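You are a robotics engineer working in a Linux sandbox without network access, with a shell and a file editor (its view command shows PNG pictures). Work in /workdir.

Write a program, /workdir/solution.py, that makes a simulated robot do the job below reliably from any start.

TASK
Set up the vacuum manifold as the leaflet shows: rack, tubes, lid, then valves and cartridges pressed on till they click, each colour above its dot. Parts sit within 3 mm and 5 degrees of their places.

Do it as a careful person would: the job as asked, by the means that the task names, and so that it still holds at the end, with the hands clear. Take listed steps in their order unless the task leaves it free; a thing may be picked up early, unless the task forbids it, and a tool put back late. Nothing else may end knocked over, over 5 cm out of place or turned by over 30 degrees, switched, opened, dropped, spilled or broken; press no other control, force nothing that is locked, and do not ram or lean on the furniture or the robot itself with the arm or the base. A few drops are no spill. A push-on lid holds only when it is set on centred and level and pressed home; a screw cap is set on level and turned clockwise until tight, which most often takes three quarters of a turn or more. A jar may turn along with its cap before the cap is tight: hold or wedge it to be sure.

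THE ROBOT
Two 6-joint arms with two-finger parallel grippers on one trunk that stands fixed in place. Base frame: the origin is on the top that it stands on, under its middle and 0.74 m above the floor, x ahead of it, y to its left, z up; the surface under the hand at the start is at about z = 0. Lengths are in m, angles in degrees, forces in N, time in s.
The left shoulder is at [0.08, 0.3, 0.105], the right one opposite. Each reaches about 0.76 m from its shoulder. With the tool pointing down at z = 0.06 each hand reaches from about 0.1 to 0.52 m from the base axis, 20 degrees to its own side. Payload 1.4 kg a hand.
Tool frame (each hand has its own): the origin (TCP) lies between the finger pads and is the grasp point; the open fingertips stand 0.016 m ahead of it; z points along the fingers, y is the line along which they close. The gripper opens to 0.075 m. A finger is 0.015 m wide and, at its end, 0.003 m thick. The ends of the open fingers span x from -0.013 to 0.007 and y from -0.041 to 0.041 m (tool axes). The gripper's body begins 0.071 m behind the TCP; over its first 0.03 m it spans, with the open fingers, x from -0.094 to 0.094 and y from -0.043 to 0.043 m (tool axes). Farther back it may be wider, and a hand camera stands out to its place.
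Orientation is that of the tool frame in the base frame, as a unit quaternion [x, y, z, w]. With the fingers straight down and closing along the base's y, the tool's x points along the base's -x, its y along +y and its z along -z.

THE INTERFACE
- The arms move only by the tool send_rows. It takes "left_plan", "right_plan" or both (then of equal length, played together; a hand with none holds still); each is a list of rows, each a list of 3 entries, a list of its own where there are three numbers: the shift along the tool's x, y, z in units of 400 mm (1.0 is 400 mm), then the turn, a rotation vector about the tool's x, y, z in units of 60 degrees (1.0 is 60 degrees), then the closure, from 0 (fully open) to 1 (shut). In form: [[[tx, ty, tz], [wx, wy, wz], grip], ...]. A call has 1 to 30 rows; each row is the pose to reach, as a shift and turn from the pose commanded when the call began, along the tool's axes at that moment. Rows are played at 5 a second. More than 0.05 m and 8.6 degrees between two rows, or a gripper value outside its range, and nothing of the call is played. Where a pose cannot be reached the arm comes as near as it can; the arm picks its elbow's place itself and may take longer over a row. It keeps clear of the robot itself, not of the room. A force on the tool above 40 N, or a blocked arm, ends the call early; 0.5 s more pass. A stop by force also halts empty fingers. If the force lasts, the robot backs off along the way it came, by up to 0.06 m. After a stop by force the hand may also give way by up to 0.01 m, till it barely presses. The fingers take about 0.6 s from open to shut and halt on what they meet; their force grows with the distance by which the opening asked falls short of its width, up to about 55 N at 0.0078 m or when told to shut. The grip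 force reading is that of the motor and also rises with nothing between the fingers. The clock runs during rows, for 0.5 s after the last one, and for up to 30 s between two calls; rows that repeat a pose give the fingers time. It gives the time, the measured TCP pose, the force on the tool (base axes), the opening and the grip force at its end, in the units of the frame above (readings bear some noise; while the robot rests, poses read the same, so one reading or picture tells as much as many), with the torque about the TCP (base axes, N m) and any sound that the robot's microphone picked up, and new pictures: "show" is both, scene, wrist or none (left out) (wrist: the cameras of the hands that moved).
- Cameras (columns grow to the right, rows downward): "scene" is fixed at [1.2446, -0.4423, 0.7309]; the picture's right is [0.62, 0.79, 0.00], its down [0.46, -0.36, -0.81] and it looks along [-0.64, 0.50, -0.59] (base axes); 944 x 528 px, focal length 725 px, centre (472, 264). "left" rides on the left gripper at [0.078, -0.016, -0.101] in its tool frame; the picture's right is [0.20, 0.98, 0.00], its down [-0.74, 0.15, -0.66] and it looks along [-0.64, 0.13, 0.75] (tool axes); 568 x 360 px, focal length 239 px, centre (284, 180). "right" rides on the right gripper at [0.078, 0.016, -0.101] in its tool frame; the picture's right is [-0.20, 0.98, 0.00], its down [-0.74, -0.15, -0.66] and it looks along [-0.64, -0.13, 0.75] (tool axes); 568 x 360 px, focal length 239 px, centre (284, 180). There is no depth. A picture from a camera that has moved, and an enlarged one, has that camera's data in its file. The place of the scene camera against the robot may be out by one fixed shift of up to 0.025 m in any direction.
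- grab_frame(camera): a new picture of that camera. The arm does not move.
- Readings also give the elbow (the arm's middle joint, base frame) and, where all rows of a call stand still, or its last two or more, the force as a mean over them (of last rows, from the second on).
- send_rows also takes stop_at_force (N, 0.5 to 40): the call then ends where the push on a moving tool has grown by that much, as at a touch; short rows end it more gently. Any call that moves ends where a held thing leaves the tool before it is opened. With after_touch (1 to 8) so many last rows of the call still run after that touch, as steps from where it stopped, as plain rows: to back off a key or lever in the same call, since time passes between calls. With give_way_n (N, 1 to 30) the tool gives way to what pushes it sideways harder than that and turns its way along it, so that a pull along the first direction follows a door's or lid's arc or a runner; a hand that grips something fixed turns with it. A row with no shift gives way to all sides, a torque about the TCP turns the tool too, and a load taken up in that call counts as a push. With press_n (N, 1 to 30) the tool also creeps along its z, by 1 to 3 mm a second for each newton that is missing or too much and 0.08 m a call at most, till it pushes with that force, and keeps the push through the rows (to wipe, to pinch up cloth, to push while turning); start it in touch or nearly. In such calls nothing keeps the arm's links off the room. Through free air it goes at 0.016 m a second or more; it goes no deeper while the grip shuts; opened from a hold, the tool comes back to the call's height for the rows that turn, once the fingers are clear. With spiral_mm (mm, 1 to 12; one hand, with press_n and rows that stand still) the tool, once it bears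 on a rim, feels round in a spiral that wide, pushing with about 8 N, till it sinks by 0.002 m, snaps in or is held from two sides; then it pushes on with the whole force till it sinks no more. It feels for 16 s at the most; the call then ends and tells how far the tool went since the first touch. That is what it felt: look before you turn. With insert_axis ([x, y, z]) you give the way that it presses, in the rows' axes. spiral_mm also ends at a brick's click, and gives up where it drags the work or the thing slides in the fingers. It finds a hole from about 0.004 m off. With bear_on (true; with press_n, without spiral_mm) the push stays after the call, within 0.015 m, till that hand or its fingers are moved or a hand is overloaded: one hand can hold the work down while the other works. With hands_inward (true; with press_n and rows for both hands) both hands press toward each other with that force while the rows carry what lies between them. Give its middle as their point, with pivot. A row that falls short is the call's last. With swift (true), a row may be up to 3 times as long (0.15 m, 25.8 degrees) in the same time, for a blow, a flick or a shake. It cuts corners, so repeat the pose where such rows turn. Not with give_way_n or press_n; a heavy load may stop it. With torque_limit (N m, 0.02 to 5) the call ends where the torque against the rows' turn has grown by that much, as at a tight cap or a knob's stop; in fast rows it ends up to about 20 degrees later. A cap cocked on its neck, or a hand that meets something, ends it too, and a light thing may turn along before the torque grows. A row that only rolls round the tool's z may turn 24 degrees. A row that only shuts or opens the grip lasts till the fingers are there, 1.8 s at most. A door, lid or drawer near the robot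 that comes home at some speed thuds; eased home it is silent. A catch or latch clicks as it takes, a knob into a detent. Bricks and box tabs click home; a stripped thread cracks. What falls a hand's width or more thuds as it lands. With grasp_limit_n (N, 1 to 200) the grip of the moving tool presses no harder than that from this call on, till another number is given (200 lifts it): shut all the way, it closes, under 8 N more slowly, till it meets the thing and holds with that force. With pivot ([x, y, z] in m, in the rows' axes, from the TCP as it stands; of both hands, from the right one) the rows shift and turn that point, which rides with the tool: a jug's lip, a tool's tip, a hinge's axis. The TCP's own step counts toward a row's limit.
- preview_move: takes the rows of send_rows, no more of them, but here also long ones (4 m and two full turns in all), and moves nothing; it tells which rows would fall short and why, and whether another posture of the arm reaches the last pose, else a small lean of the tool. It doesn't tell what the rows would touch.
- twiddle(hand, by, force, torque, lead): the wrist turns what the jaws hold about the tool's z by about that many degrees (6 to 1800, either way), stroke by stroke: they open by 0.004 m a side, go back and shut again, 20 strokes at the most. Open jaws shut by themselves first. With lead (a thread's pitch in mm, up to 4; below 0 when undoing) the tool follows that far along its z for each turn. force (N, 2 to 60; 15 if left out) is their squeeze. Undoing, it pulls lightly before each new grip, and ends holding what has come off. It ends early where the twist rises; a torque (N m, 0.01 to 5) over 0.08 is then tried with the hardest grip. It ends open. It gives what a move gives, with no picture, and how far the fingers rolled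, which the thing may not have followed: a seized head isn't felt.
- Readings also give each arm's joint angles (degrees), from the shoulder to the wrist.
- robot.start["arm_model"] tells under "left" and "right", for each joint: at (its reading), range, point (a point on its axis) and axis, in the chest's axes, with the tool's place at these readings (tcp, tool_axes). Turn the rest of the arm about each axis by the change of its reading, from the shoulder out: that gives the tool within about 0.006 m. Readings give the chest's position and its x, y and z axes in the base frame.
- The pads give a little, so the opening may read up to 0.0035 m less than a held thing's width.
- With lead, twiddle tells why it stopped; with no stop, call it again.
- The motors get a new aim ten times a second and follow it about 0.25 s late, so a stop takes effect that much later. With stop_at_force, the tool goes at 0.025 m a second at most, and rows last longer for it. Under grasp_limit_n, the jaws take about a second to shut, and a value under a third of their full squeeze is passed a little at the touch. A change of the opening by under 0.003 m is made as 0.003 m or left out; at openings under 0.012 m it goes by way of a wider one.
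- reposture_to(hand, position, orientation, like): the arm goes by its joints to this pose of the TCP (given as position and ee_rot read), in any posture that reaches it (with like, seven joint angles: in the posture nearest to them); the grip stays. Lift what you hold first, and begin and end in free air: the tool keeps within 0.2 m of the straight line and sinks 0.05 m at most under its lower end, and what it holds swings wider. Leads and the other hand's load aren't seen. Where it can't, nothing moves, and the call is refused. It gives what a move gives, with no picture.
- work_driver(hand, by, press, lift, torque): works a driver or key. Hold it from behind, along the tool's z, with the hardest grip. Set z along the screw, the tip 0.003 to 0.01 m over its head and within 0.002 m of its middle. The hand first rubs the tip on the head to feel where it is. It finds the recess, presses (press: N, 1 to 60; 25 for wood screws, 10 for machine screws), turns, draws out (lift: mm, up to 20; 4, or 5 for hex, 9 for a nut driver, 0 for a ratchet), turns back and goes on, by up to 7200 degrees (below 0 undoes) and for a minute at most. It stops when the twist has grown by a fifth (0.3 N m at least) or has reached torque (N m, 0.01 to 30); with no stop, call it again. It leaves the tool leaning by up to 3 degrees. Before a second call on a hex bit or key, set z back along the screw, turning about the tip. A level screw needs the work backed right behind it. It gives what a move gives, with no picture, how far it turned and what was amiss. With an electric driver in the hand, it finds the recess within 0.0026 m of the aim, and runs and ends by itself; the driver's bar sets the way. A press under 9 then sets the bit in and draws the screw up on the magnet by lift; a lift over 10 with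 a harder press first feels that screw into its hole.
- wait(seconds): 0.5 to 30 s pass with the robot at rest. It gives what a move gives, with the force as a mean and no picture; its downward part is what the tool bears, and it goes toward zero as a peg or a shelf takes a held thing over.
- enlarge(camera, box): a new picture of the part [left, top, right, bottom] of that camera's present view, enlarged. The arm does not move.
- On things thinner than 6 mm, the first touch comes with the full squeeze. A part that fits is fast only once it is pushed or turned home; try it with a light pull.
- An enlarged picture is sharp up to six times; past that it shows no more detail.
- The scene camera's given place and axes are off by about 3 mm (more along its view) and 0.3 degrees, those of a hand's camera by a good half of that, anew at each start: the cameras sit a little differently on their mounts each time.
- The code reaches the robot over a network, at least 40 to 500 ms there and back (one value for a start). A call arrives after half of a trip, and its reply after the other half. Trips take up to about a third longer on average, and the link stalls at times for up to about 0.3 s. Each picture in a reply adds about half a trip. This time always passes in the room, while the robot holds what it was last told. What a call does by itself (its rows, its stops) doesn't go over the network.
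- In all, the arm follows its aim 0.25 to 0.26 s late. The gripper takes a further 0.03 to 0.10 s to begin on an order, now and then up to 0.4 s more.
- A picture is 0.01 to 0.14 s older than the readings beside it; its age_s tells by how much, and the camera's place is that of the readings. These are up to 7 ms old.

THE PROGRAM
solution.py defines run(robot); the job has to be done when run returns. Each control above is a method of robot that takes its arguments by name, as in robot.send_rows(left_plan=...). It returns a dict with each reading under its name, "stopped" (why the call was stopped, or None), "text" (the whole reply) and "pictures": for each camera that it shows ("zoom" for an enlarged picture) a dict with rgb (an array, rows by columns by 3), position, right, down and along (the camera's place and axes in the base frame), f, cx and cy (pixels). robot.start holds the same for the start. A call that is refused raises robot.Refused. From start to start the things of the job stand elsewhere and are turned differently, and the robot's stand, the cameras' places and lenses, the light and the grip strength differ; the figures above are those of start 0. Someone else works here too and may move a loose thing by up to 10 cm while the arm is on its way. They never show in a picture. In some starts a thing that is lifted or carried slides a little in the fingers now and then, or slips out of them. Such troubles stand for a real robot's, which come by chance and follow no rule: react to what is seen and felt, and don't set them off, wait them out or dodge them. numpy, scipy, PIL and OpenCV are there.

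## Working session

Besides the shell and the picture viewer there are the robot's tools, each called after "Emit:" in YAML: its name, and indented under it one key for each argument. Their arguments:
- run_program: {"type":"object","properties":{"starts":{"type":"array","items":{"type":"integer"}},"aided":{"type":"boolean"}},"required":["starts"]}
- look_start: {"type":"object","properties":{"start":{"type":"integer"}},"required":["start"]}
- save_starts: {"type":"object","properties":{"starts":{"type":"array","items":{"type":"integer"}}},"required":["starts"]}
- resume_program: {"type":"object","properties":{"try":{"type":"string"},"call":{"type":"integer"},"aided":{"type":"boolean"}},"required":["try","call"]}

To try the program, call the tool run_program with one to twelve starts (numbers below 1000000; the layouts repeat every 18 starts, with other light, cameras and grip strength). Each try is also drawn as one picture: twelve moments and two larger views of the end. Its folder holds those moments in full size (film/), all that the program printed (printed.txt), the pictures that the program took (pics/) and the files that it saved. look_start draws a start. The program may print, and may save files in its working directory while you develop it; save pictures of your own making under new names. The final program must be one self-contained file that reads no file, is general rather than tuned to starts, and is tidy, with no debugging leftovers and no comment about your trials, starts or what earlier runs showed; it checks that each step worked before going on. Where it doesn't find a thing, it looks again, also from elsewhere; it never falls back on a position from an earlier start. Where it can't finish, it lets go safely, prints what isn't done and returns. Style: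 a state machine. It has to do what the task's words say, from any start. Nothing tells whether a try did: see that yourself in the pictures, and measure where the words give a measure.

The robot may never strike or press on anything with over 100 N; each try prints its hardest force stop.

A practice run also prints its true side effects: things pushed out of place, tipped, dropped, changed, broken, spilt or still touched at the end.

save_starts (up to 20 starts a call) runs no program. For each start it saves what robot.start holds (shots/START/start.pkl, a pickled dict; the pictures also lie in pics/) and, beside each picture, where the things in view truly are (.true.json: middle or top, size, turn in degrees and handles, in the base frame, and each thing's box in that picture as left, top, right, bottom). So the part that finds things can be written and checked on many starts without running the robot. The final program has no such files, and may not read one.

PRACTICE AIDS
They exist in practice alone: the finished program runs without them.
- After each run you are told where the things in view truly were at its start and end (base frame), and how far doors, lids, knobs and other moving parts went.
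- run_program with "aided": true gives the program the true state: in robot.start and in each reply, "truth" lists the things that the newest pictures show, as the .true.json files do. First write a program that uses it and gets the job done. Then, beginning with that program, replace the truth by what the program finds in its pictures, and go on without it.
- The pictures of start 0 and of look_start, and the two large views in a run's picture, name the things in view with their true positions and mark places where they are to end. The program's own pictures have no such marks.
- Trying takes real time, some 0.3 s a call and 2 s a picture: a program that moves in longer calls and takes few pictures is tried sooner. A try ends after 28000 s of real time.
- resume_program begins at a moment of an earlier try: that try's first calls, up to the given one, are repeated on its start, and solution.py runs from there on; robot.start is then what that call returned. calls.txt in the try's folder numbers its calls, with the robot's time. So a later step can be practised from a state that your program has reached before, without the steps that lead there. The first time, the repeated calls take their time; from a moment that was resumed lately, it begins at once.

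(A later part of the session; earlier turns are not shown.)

```bash
cd /workdir; ls; wc -l src/*.py; cat src/80_task.py
```

```text
build.py
dev
pics
runs
shots
solution.py
src
start0
tmp
   198 src/10_geometry.py
   245 src/20_shapes.py
   308 src/30_vision.py
   304 src/40_world.py
   397 src/50_find.py
   340 src/60_plan.py
   176 src/70_arms.py
    80 src/75_eyes.py
   372 src/80_task.py
  2420 total


# ---------------------------------------------------------------------------------------------
# The job, as a state machine: each state does one step, checks it, and names the next state
# ---------------------------------------------------------------------------------------------

PARKED = (60, -30, 75, 82, 0, 0)
OVERVIEWS = ((0, -20, 115, 68, 43, -98), (17, -2, 89, 69, 51, -73), (-6, -11, 47, 71, 11, 105),
             (-1, 31, 50, 55, 43, 109), (-55, -25, 124, 41, -37, 70))
MOUTHS = {"rack": (112 * MM,), "tube": (56 * MM, 16 * MM), "lid": (LID_SEAT,), "valve": (TIP,), "cartridge": (TIP,)}
TOLERANCES = {"rack": spread((1, 1, 3), (1.2, 1.2, 0.5)), "tube": spread((1.3, 1.3, 3), (2, 2, 8)),
              "lid": spread((1, 1, 3), (1.2, 1.2, 0.5)), "valve": spread((0.6, 0.6, 2.5), (1.5, 1.5, 8)),
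              "cartridge": spread((0.6, 0.6, 2.5), (1.5, 1.5, 8))}
SQUEEZE = {"tube": 30}
PUSHES = FULL_PUSH + np.array([-1, 2, 5, 8, 11])


class Job:
    MOST_PICKS, MOST_SEARCHES, MOST_SETBACKS = 16, 9, 40

    def __init__(self, robot):
        self.robot, self.world, self.random = robot, World(robot.start), np.random.default_rng(0)
        self.eyes = Eyes(robot, self.world, self.random)
        self.arms = {hand: Arm(robot, self.world, hand, self.random) for hand in SIDES}
        self.thing, self.arm = self.world.rack, self.arms["left"]
        self.errand = self.stance = self.stopped = None
        self.tries = collections.Counter()

    def run(self, state):
        while state:
            try:
                state = state()
            except (Setback, self.robot.Refused) as setback:
                print(f"Setback: {setback}")
                self.stopped = setback.arm if isinstance(setback, Stopped) else None
                state = self.recover if self.count("setbacks") < self.MOST_SETBACKS + 8 else None
        undone = [thing.name for thing in self.order() if not thing.fitted]
        print("Not in place: " + ", ".join(undone) if undone else "The manifold is set up.")

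    # Helpers

    def count(self, *key):
        self.tries[key] += 1
        return self.tries[key]

    def giving_up(self):
        return self.tries["setbacks", ] >= self.MOST_SETBACKS

    def order(self):
        """The things in the leaflet's order; of a kind the farthest comes first, so that none is in the way."""
        world = self.world
        colours = sorted(COLOURS, key=lambda colour: -norm(carry(world.tank.pose(), (PORT_X[colour], 0, 0))))
        tubes, valves, cartridges = ([world.parts[kind, colour] for colour in colours] for kind in ("tube",) + PUSH_FITS)
        return [world.rack] + tubes + [world.lid] + valves + cartridges

    def missing(self):
        """What has to be looked for: things that aren't known, and the tank while it may be the other way round."""
        world = self.world
        return [thing for thing in [world.tank] + self.order() + [world.stand, world.leaflet, world.board]
                if not thing.known or thing is world.tank and thing.sureness < SURE / 3]

    def park(self, hand):
        if travel(self.world.arms[hand].joints(), mirrored(hand, PARKED)) > 0.05:
            self.arms[hand].travel_to(mirrored(hand, PARKED))

    def go(self, hand, goal):
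        """Takes an arm to a posture; the other arm makes way if it has to."""
        postures = np.linspace(self.world.arms[hand].joints(), goal, 20)
        if self.tries["failures", self.thing] > 1 or not arms_apart(self.world, hand, postures).all():
            self.park(other(hand))
        self.arms[hand].travel_to(goal)

    def watch(self, hand, points):
        """Takes an idle arm to where its camera shows some points."""
        goal = self.eyes.lookout(hand, points)
        if travel(self.world.arms[hand].joints(), goal) > 0.01:
            self.arms[hand].travel_to(goal)

    def seat_pose(self):
        """Where the present thing has to get, turned about its axis as it is now if that is free."""
        holder, seat = seat_on(self.world, self.thing)
        spin = yaw_of(inverse(holder.pose()) @ self.thing.pose())
        return holder.pose() @ seat @ turn(2, {"lid": 0, "rack": np.pi * np.round(spin / np.pi)}.get(self.thing.kind, spin))

    def tool_over_seat(self, height):
        return self.seat_pose() @ shift(z=height) @ inverse(self.thing.local)

    def height_over_seat(self):
        return (inverse(self.seat_pose()) @ self.thing.pose())[2, 3]

    def holding(self):
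        return self.arm.held() and self.arm.opening() > max(self.stance.width - 6 * MM, 1.2 * MM)

    def check_grip(self):
        if not self.holding():
            raise Setback(f"the {self.thing.name} isn't in the fingers")

    def expect_jostling(self):
        """What the present thing touches on its way in may shift a little."""
        for holder in seat_on(self.world, self.thing)[0].lineage():
            holder.loosen(SEATED.get(holder.kind, 6 * RESTING))

    def look_at_work(self, sought=()):
        """Looks at the present thing with all three cameras."""
        thing, hand = self.thing, self.arm.hand
        focus = thing.middle() - (0.02 if thing.kind in PUSH_FITS else 0.05) * UP
        span = 0.26 if thing.kind in PUSH_FITS else 0.42
        views = [self.eyes.whole(hand)] + [self.eyes.close_up(camera, focus, span) for camera in ("scene", other(hand))]
        return observe(self.world, views, sought)

    def look_around(self, sought):
        """Looks at the whole bench, with each hand's camera from where it is."""
        halves = (0.58, 0.22)[:1 + any(thing.colour for thing in sought)]
        views = [self.eyes.whole(camera) for camera in self.world.cameras]
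        observe(self.world, views + [self.eyes.close_up("scene", (x, 0.07, 0.03), 0.7) for x in halves], sought, ANYWHERE)

    # States

    def survey(self):
        """Looks over the bench from several sides, which also shows how the arms and cameras are off."""
        world, overview = self.world, self.tries["overviews", ]
        if overview == len(OVERVIEWS):
            return self.choose
        for hand, arm in self.arms.items():
            arm.travel_to(mirrored(hand, OVERVIEWS[overview]))
        if not world.things():
            observe(world, [self.eyes.whole("scene")], [world.stand], ANYWHERE)
        self.look_around([thing for thing in world.large if not thing.known])
        self.count("overviews")
        return self.survey

    def choose(self):
        """Takes the next thing in order; of a kind, one that is hard to see or to get at waits."""
        world = self.world
        pending = [thing for thing in self.order() if not thing.fitted]
        if self.giving_up():
            return self.leave
        if not pending:
            return self.review
        self.thing = min((thing for thing in pending if thing.kind == pending[0].kind),
                         key=lambda thing: self.tries["inspections", thing] // 2 + self.tries["searches", thing] // 3)
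        if any(thing in (self.thing, world.tank) or self.tries["searches", thing] < 2 for thing in self.missing()):
            return self.search
        self.errand = Errand(world, self.thing, self.random)
        return self.reach

    def search(self):
        """Looks for what is missing, each time from other places."""
        missing = sorted(self.missing(), key=lambda thing: thing not in (self.world.tank, self.thing))
        attempt = [self.count("searches", thing) for thing in missing][0]
        if attempt > self.MOST_SEARCHES and missing[0] in (self.thing, self.world.tank):
            print(f"The {missing[0].name} can't be found.")
            return self.leave
        for hand in self.arm.hand, other(self.arm.hand):
            if attempt % 3:
                self.go(hand, mirrored(hand, OVERVIEWS[(attempt - 1) % len(OVERVIEWS)]))
            else:
                self.watch(hand, missing[0].middle() + 0.04 * ring(UP, 6))
        self.look_around([thing for thing in missing if not thing.known])
        for thing in set(missing) - set(self.missing()):
            self.tries["searches", thing] = 0
        return self.choose

    def reach(self):
        """Brings an open hand close to the thing, and sees whether it still is where it was."""
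        thing, world = self.thing, self.world
        if self.count("picks", thing) > self.MOST_PICKS:
            print(f"The {thing.name} can't be put in place.")
            return self.leave
        stance = self.errand.pick_up(min(0.5 * self.tries["failures", thing], 2),
                                     min(self.tries["inspections", thing], 3) * 1.5 * MM)
        if not stance:
            return self.inspect
        self.stance, self.arm = stance, self.arms[stance.hand]
        planned = untwisted(thing, thing.pose())
        if abs(self.arm.opening() - stance.opening) > 1.5 * MM:
            self.arm.set_opening(stance.opening)
        self.go(stance.hand, world.joints_for(stance.hand, shift(*stance.way) @ stance.tool))
        observe(world, [self.eyes.whole(stance.hand), self.eyes.close_up("scene", thing.middle(), 0.2 + 2 * thing.reach)], [thing])
        if not thing.known:
            return self.choose
        moved = untwisted(thing, thing.pose()) @ inverse(planned)
        if thing.kind == "rack" and moved[0, 0] < 0:
            moved = thing.pose() @ turn(2, np.pi) @ inverse(planned)
        self.stance = stance._replace(pose=moved @ stance.pose, tool=moved @ stance.tool)
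        return self.grasp if is_near(stance.tool, self.stance.tool, 6 * MM, 6 * DEG) else self.reach

    def inspect(self):
        """No grasp is in reach: takes a closer look at how the thing lies."""
        hand = list(SIDES)[self.count("inspections", self.thing) % 2]
        self.park(other(hand))
        self.watch(hand, carry(self.thing.pose(), self.thing.skin[::10]))
        observe(self.world, [self.eyes.close_up(camera, self.thing.middle(), 0.35) for camera in (hand, "scene")], [self.thing])
        return self.choose

    def grasp(self):
        """Closes the fingers on the thing and lifts it."""
        thing, arm, stance = self.thing, self.arm, self.stance
        arm.settle(shift(*stance.way) @ stance.tool, np.zeros(3), spread(2.5, 3), 2)
        arm.glide(stance.tool)
        if arm.settle(stance.tool, np.zeros(3), spread(1.3, 2.5), 2) > 4:
            raise Setback(f"the fingers don't get around the {thing.name}")
        arm.set_opening(0, grasp_limit_n=SQUEEZE.get(thing.kind, 200))
        if abs(arm.opening() - stance.width + 1 * MM) > 3.2 * MM:
            thing.known = False
            raise Setback(f"the fingers missed the {thing.name}")
        off = twist_of(inverse(arm.tool()) @ stance.tool) * (SLIDING > 0)
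        unsure = np.sqrt(np.diag(self.world.doubt(thing, arm.frame, arm.tool()))) * (SLIDING > 0)
        thing.put(arm.tool() @ nudge(off) @ inverse(stance.tool) @ stance.pose, np.hypot(unsure, SLIDING / 3) + GRIPPED,
                  arm.frame, arm.tool())
        arm.clicked, self.tries["carries", ] = False, 0
        arm.glide(shift(z=stance.lift) @ arm.tool())
        self.check_grip()
        return self.carry

    def carry(self):
        """Takes the thing over its seat, or over a free spot from where it can be taken better."""
        thing, arm = self.thing, self.arm
        seat_open = self.count("carries") <= 5 and self.world.tank.known and not self.giving_up()
        stance, at_seat = self.errand.put_down(arm.hand, seat_open)
        if not stance or self.tries["carries", ] > 8:
            return self.set_down
        self.stance = stance
        self.go(arm.hand, self.world.joints_for(arm.hand, shift(z=stance.lift) @ stance.tool))
        self.check_grip()
        return self.align if at_seat else self.lay_down

    def lay_down(self):
        """Lays the thing on the free spot."""
        thing, arm, stance = self.thing, self.arm, self.stance
        observe(self.world, [self.eyes.whole(arm.hand), self.eyes.close_up("scene", thing.middle(), 0.3 + 2 * thing.reach)])
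        tool = stance.pose @ inverse(thing.local)
        if not is_near(tool, stance.tool, 4 * MM, 6 * DEG):
            return self.carry
        arm.glide(shift(z=-3 * MM) @ tool, stride=5 * MM, free_air=False)
        pose = shift(*(thing.middle() - carry(stance.pose, thing.centre))[:2]) @ stance.pose
        gaps = carry(pose, thing.skin)[:, 2].min() - np.array([0, TANK_RIM - LID_SEAT])
        thing.put(shift(z=-np.abs(gaps).min()) @ pose, 2 * freedom(thing, pose))
        arm.let_go(stance.opening, stance.way)
        return self.reach if self.world.tank.known and not self.giving_up() else self.choose

    def set_down(self):
        """No planned spot can be reached: lowers the thing on to what is under it."""
        thing, arm = self.thing, self.arm
        tools = shift(z=-np.arange(0, 0.4, 2 * MM)) @ arm.tool()
        postures = self.world.joints_for(arm.hand, tools)
        postures = postures[:1 + np.cumprod(joint_margin(postures[1:]) > 0).sum()]
        gaps = Room(self.world, self.world.obstacles(thing)).clearance(arm.hand, postures, arm.opening(), 0.0, thing)
        arm.glide(tools[np.cumprod(gaps[1:] > GRAZE).sum()], free_air=False)
        thing.put(thing.pose(), spread(5, 10))
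        thing.known = False
        arm.let_go(arm.opening() + 14 * MM, 0.03 * unit(UP - arm.tool()[:3, 2]))
        return self.choose

    def align(self):
        """Holds the thing just over the mouth of its seat, by sight."""
        thing, arm, mouth = self.thing, self.arm, MOUTHS[self.thing.kind][0]
        self.watch(other(arm.hand), carry(self.seat_pose(), np.vstack([ring(UP, 4) * 6 * MM + z * UP for z in (mouth, mouth + 0.025)])))
        for look in range(2):
            self.look_at_work()
            if not self.world.tank.known:
                raise Setback("the tank is out of sight")
            if not is_near(self.tool_over_seat(ENTRY[thing.kind] - self.stance.lift), self.stance.tool, 8 * MM, 6 * DEG):
                return self.back_out
            if not look:
                arm.glide(self.tool_over_seat(mouth + 6 * MM))
            arm.settle(self.tool_over_seat(mouth + 6 * MM), thing.local[:3, 3], TOLERANCES[thing.kind], 4)
            self.check_grip()
        return self.press if thing.kind in PUSH_FITS else self.insert

    def insert(self):
        """Lowers the thing into its seat; where it catches on a rim, it feels around for the way in."""
        thing, arm = self.thing, self.arm
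        self.expect_jostling()
        lowest = ENTRY[thing.kind] - self.stance.lift
        heights = [mouth - 14 * MM for mouth in MOUTHS[thing.kind] if mouth - 14 * MM > lowest + 5 * MM] + [lowest + 2 * MM]
        for height in heights:
            arm.glide(self.tool_over_seat(height), stride=5 * MM, free_air=False)
            for radius in (2.5 * MM, 5 * MM, None):
                if self.height_over_seat() < height + 8.5 * MM:
                    break
                if not radius:
                    return self.back_out
                arm.feel_around(self.tool_over_seat(self.height_over_seat() - 12 * MM), thing.pose(), radius,
                                0 if thing.colour else radius / thing.reach)
                arm.glide(self.tool_over_seat(height), stride=5 * MM, free_air=False)
        self.check_grip()
        if thing.kind == "rack":
            self.look_at_work()
        arm.settle(self.tool_over_seat(lowest + 2 * MM), thing.local[:3, 3], TOLERANCES[thing.kind], 3)
        return self.release

    def press(self):
        """Sets the tip of a push fit into its socket, and presses till it clicks."""
        arm = self.arm
        self.expect_jostling()
        arm.glide(self.tool_over_seat(-2 * MM), stride=4 * MM, free_air=False)
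        if not 1 * MM < self.height_over_seat() < TIP + 5 * MM:
            return self.back_out
        for push, force in enumerate(PUSHES):
            on_rim = self.height_over_seat() > TIP - 2.5 * MM
            if on_rim and push > 2 or not self.holding():
                break
            if on_rim and push:
                arm.feel_around(self.tool_over_seat(-6 * MM), self.thing.pose(), (1 + 2 * push) * MM, 0.0)
            arm.press(force)
            if arm.clicked:
                return self.release
        return self.back_out

    def back_out(self):
        """The thing didn't go in, or has shifted in the fingers: lifts it for another try."""
        self.arm.glide(shift(z=max(ENTRY[self.thing.kind] - self.height_over_seat(), 0)) @ self.arm.tool(), free_air=False)
        self.check_grip()
        return self.carry

    def release(self):
        """Lets go of the seated thing."""
        thing, holder, pose = self.thing, seat_on(self.world, self.thing)[0], self.seat_pose()
        thing.put(pose, SEATED[thing.kind], holder, pose)
        thing.fitted = True
        self.arm.let_go(self.stance.opening, self.stance.way)
        return self.verify

    def verify(self):
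        """Looks whether the thing sits where it should; if need be, again from elsewhere."""
        thing = self.thing
        if thing not in self.look_at_work([thing]):
            self.watch(self.arm.hand, carry(self.seat_pose(), thing.skin[::10]))
            self.look_at_work([thing])
        thing.fitted = thing.known and is_near(self.seat_pose(), thing.pose(), 3 * MM, 5 * DEG)
        if not thing.fitted:
            raise Setback(f"the {thing.name} doesn't sit in its place")
        thing.put(thing.pose(), SEATED[thing.kind] / 2, seat_on(self.world, thing)[0], thing.pose())
        self.world.tank.regroup()
        return self.choose

    def recover(self):
        """Gets the hands out of trouble after a setback."""
        thing, arm = self.thing, self.arm
        self.count("failures", thing)
        if self.holding() and arm.clicked:
            return self.release
        if arm.held() and not self.holding():
            thing.put(shift(z=-carry(thing.pose(), thing.skin)[:, 2].min()) @ thing.pose(), spread(5, 10))
            thing.known, thing.sureness = False, 0.0
            return self.choose
        if not arm.held() and arm.closure == 1:
            arm.let_go(self.stance.opening, self.stance.way)
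        elif self.stopped:
            self.stopped.back_off()
        return self.carry if arm.held() else self.survey

    def review(self):
        """Looks the finished work over once more."""
        for hand in self.arm.hand, other(self.arm.hand):
            self.go(hand, mirrored(hand, OVERVIEWS[1]))
        on_top = [thing for thing in self.order() if thing.kind in PUSH_FITS]
        observe(self.world, [self.eyes.close_up(camera, self.world.lid.middle() + 0.04 * UP, 0.4) for camera in self.world.cameras], on_top)
        for self.thing in on_top:
            self.thing.fitted = self.thing.known and is_near(self.seat_pose(), self.thing.pose(), 6 * MM, 12 * DEG)
        return self.leave if all(thing.fitted for thing in on_top) else self.choose

    def leave(self):
        """Takes the hands clear."""
        for hand in self.arm.hand, other(self.arm.hand):
            self.park(hand)


def run(robot):
    job = Job(robot)
    job.run(job.survey)
```

```bash
cd /workdir; cat src/70_arms.py src/75_eyes.py
```

```text
# ---------------------------------------------------------------------------------------------
# Driving the arms
# ---------------------------------------------------------------------------------------------

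WIDEST = 75 * MM
MASS = {"rack": 0.12, "lid": 0.18}


class Setback(Exception):
    """A step didn't work out."""


class Stopped(Setback):
    """The robot stopped a move of an arm."""

    def __init__(self, arm, reason):
        super().__init__(f"the {arm.hand} arm {reason}")
        self.arm = arm


def between(first, second, count):
    """Poses that lead evenly from one pose to another."""
    return first @ nudge(np.linspace(0, 1, count + 1)[1:, None] * twist_of(inverse(first) @ second))


class Arm:
    """One arm.  Its joints are soft and they stick, so each is commanded ahead of where it is to be: by
    what friction takes, which is learnt as the arm moves, and by what a load or a wanted push takes."""

    FRICTION = np.array([0.27, 0.45, 0.3, 0.45, 0.5, 0.4]) * DEG
    FRICTION_BY_LOAD = np.array([0.0, 0.083, 0.08, 0.25, 0.25, 0.25]) * DEG
    SAG = np.array([0.0, 0.2, 0.15, 0.0, 0.0, 0.0]) * DEG
    EASED = 0.6
    CHOICES = np.array(list(itertools.product((False, True), repeat=6)))

    def __init__(self, robot, world, hand, random):
        self.robot, self.world, self.hand, self.random = robot, world, hand, random
        self.linkage, self.frame = world.arms[hand], world.hands[hand]
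        self.command, self.command_known, self.closure = self.linkage.read, False, 0.0
        self.leads, self.clicked, self.trail = np.zeros((3, 6)), False, None

    def tool(self):
        return self.frame.pose()

    def opening(self):
        return self.world.openings[self.hand]

    def held(self):
        return self.world.held_by(self.hand)

    def note(self, reply):
        self.world.take_reading(reply)
        sounds = re.findall("snap|click|pop", str(reply.get("heard")))
        self.clicked = sounds[-1] != "pop" if sounds else self.clicked
        if reply["stopped"]:
            self.command, self.command_known = self.linkage.read, False
            raise Stopped(self, reply["stopped"])

    def fix_command(self):
        """Rows count from the commanded pose, which no reading tells; this sets it outright."""
        joints = np.clip(self.linkage.read - self.SAG, JOINT_LOW + DEG, JOINT_HIGH - DEG)
        pose = tool_pose(self.hand, joints)
        self.note(self.robot.reposture_to(hand=self.hand, position=pose[:3, 3].tolist(),
                                          orientation=Rotation.from_matrix(pose[:3, :3]).as_quat().tolist()))
        self.command, self.command_known = joints, True

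    def send(self, commands, **options):
        """Plays commanded postures, a row each, with more rows put in where a step is too long."""
        if not self.command_known:
            self.fix_command()
        steps = [self.command]
        for command in np.clip(commands, JOINT_LOW, JOINT_HIGH):
            step = twist_of(inverse(tool_pose(self.hand, steps[-1])) @ tool_pose(self.hand, command))
            length = max(norm(step[:3]) / 0.046, norm(step[3:]) / (8 * DEG)) / (3 if options.get("swift") else 1)
            steps += list(np.linspace(steps[-1], command, int(length) + 2)[1:])
        for part in np.array_split(steps[1:], (len(steps) + 28) // 30):
            twists = twist_of(inverse(tool_pose(self.hand, self.command)) @ tool_pose(self.hand, part))
            rows = [[(twist[:3] / 0.4).tolist(), (twist[3:] / (60 * DEG)).tolist(), self.closure] for twist in twists]
            reply = self.robot.send_rows(**{self.hand + "_plan": rows}, **options)
            self.command = part[-1]
            self.note(reply)

    def centred(self, readings, push=np.zeros(3)):
        """The commands that hold readings without any help from friction, and friction's hold either way."""
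        held, tools, twists = self.held(), tool_pose(self.hand, readings), joint_twists(self.hand, readings)
        torques = force_torques(twists, tools[..., :3, 3], push)
        if held:
            torques = force_torques(twists, carry(tools @ held.local, held.centre), push + 9.81 * MASS.get(held.kind, 0) * UP)
        friction = self.FRICTION + self.FRICTION_BY_LOAD * np.abs(weight_torques(self.hand, readings) - torques)
        return readings - self.SAG + torques / STIFFNESS, friction

    def follow(self, postures, free_air=True):
        """Moves through true postures, a row each.  In free air the strain is then eased, so that nothing creeps."""
        if (joint_margin(postures) < -2 * DEG).any():
            raise Setback(f"a pose is out of the {self.hand} arm's reach")
        linkage, start, each = self.linkage, self.linkage.read, np.arange(6)
        readings = start + linkage.reading_for(postures) - linkage.reading_for(linkage.joints())
        (commands, frictions), way, turned = self.centred(readings), np.zeros(6, int), start
        strain = np.clip(self.command - self.centred(start)[0], -self.EASED * frictions[0], self.EASED * frictions[0])
        for k, friction in enumerate(frictions):
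            ahead = readings[min(k + 2, len(readings) - 1)] if not k else readings[k]
            way = np.where(np.abs(ahead - turned) > 0.05 * DEG, np.sign(ahead - turned).astype(int), way)
            turned = np.where(way * (readings[k] - turned) > 0, readings[k], turned)
            lead = np.where(way, way * friction + self.leads[way, each], strain)
            commands[k] += lead
        self.trail = np.vstack([linkage.joints(), postures])
        eased = commands[-1] - (1 - self.EASED) * lead * np.abs(way)
        self.send(np.vstack([commands, commands[-1], commands[-1], eased] if free_air else [commands, commands[-1]]))
        if free_air:
            self.leads[way, each] += 0.5 * np.abs(way) * np.clip(readings[-1] - linkage.read, -0.5 * DEG, 0.5 * DEG)
            self.leads = np.clip(self.leads, -1.5 * DEG, 1.5 * DEG)

    def travel_to(self, goal):
        """Goes to a true posture on a free path."""
        if joint_margin(goal) < 0:
            raise Setback(f"a pose is out of the {self.hand} arm's reach")
        path = find_path(self.world, self.hand, goal, self.random)
        if path is None:
            raise Setback(f"the {self.hand} arm has no free path")
        postures, stride = [], 0.03 if self.held() else 0.04
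        for start, end in itertools.pairwise([self.linkage.joints()] + path):
            share = np.linspace(0, 1, int(travel(start, end) / stride) + 4)[1:, None]
            postures += list(start + (end - start) * (share - np.sin(2 * np.pi * share) / 8))
        self.follow(np.array(postures))

    def glide(self, *tools, stride=8 * MM, free_air=True):
        """Moves the tool on straight lines through poses."""
        legs = [between(first, second, int(norm(second[:3, 3] - first[:3, 3]) / stride) + 1)
                for first, second in itertools.pairwise((self.tool(),) + tools)]
        self.follow(self.world.joints_for(self.hand, np.concatenate(legs)), free_air)

    def settle(self, tool, point, tolerance, tries=5):
        """Brings the tool to a pose in free air, with as few joints as will do.  The tolerance is that of
        the place of a point (in the tool's frame) and of the turn.  Gives the miss as a share of it."""
        for left in range(tries, -1, -1):
            axes, joints = shift(*carry(tool, point)), self.linkage.joints()
            miss = twist_of(inverse(axes) @ tool @ inverse(self.tool()) @ axes) / tolerance
            if norm(miss) < 1 or not left:
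                return norm(miss)
            effects = (adjoint(inverse(axes)) @ joint_twists(self.hand, joints) / tolerance[:, None]) * self.CHOICES[:, None]
            moves = np.linalg.pinv(effects) @ miss
            scatter = norm(norm(np.swapaxes(effects, 1, 2)) * (0.05 * DEG + np.minimum(0.08 * np.abs(moves), 0.15 * DEG)))
            costs = np.hypot(norm((effects @ moves[..., None])[..., 0] - miss), scatter)
            self.follow(joints + moves[1 + costs[1:].argmin()] * np.array([[0.6], [1.0]]))

    def press(self, force):
        """Gives a short, firm push straight down, while every joint stays where it is."""
        forces = np.append(np.arange(0, min(force, 20), 4.5), force)
        readings = np.tile(self.linkage.read, (len(forces), 1))
        commands, frictions = self.centred(readings, -forces[:, None] * UP)
        commands += np.clip(commands - commands[0], -frictions, frictions)
        self.send(np.vstack([commands[1], commands[1:], commands[-2::-1]]), swift=True)

    def set_opening(self, opening, **options):
        self.closure = float(np.clip(1 - opening / WIDEST, 0, 1))
        self.send([self.command] * 2, **options)

    def feel_around(self, tool, axes, radius, twist):
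        """Circles outward around a pose, and twists to and fro about the upright through some axes' origin."""
        share, centre = np.linspace(0.2, 1, 16), shift(*axes[:3, 3])
        angle = 5 * np.pi * share
        circle = flat(radius * share * np.cos(angle), radius * share * np.sin(angle), 0.0, twist * share * np.sin(1.4 * angle))
        self.follow(self.world.joints_for(self.hand, centre @ circle @ inverse(centre) @ tool), free_air=False)

    def back_off(self):
        """Goes a little way back along the last move."""
        trail = self.trail[travel(self.trail, self.linkage.joints()).argmin()::-1]
        self.follow(trail[:1 + np.count_nonzero(np.cumsum(travel(trail[:-1], trail[1:])) < 0.08)], free_air=False)

    def let_go(self, opening, way):
        """Takes the strain off the joints, opens the fingers and draws back."""
        self.send([self.centred(self.linkage.read)[0]])
        self.set_opening(opening)
        self.glide(shift(*way) @ self.tool())


# ---------------------------------------------------------------------------------------------
# Looking
# ---------------------------------------------------------------------------------------------

def skeleton(world, hand, joints):
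    """Points along the middle of an arm and its hand."""
    links = link_poses(hand, joints)
    in_tool = np.array([(0, 0, 0), (-0.044, 0, -0.078), (-0.044, 0, -0.166), world.cameras[hand].local[:3, 3]])
    return np.concatenate([carry(links[1], LINKS[1:2] / 2), carry(links[2], np.linspace(0, LINKS[2], 4)), carry(links[-1], in_tool)], -2)


def arms_apart(world, hand, joints):
    """Whether postures of an arm keep well away from the other arm as it stands."""
    others = skeleton(world, other(hand), world.arms[other(hand)].joints())
    return norm(skeleton(world, hand, joints)[..., None, :] - others).min((-1, -2)) > 0.17


class Eyes:
    """Takes pictures, and finds places to take them from."""

    def __init__(self, robot, world, random):
        self.robot, self.world, self.random = robot, world, random
        self.lenses = {camera: Lens(robot.start["pictures"][camera]) for camera in world.cameras}
        self.bench_colours = {camera: [] for camera in world.cameras}

    def view(self, camera, picture):
        """Each camera's colours are balanced on the bench in its first pictures."""
        colours, usual = self.bench_colours[camera], PAINT_RGB[PAINT["bench"]]
        if len(colours) < 3 and (colour := bench_colour(picture["rgb"])) is not None:
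            colours.append(colour)
        return View(camera, picture, usual / np.median(colours or [usual], 0))

    def whole(self, camera):
        return self.view(camera, self.robot.grab_frame(camera=camera)["pictures"][camera])

    def close_up(self, camera, point, span):
        """A view that is about `span` wide around a point."""
        lens = self.lenses[camera]
        lens.pose = self.world.cameras[camera].pose()
        half = lens.size / 2 * np.clip(span * lens.scale(point) / lens.size[0], 1 / 6, 1)
        if half[0] > 0.4 * lens.size[0]:
            return self.whole(camera)
        middle = np.clip(lens.project(point), half, lens.size - half)
        box = [int(edge) for edge in (*(middle - half), *(middle + half))]
        return self.view(camera, self.robot.enlarge(camera=camera, box=box)["pictures"]["zoom"])

    def share_seen(self, camera, points, pose=None):
        """The share of some points that a camera sees, where it is or from a pose."""
        world, lens = self.world, self.lenses[camera]
        shapes = world.shapes(camera) if pose is None else world.still_shapes() + world.arm_shapes(other(camera))
        lens.pose = world.cameras[camera].pose() if pose is None else pose
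        eye = lens.pose[:3, 3]
        hits = Hits(shapes, eye, unit(points - eye))
        clear = (hits.depth > norm(points - eye) - 12 * MM) * np.where(hits.veils[PAINT["glass"]] < norm(points - eye), 0.7, 1)
        return (clear * lens.inside(lens.project(points), 10)).mean()

    def lookout(self, hand, points):
        """A posture from which a hand's camera shows some points, from a side that the other cameras lack."""
        world, middle, now = self.world, points.mean(0), self.world.arms[hand].joints()

        def across(pose):
            line = unit(middle - pose[..., :3, 3])
            return np.eye(3) - line[..., None] * line[..., None, :]

        known = 0.1 * np.eye(3) + sum(self.share_seen(camera, points) ** 2 * across(world.cameras[camera].pose())
                                      for camera in ("scene", other(hand)))
        drawn = self.random.uniform((-70, -45, 30, -40, -75, -110), (35, 45, 150, 82, 75, 110), (12000, 6))
        joints = np.vstack([now, mirrored(hand, drawn)])
        cameras = world.tool_at(hand, joints) @ world.cameras[hand].local
        seen, bones = carry(inverse(cameras), middle), skeleton(world, hand, joints)
        good = (np.abs(seen[:, 0]) < 0.7 * seen[:, 2]) & (seen[:, 1] > -0.5 * seen[:, 2]) & (seen[:, 1] < -0.3 * seen[:, 2])
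        good &= (norm(seen) < 0.5) & (norm(seen) > 0.22) & arms_apart(world, hand, joints)
        good &= (bones[..., 2].min(1) > 0.14) & (bones[..., 1].max(1) < 0.45) & (bones[..., 0].max(1) < 0.7)
        good &= (norm(bones - middle).min(1) > 0.18) & (cameras[:, 2, 3] - middle[2] > 0.3 * norm(seen))
        costs = 0.8 * travel(now, joints) + 3 * norm(seen) + 0.5 * (np.arange(len(joints)) > 0)
        best = min(np.flatnonzero(good)[:60], default=0, key=lambda k: costs[k] + np.trace(
            np.linalg.inv(known + self.share_seen(hand, points, cameras[k]) ** 2 * across(cameras[k]))))
        return joints[best]
```

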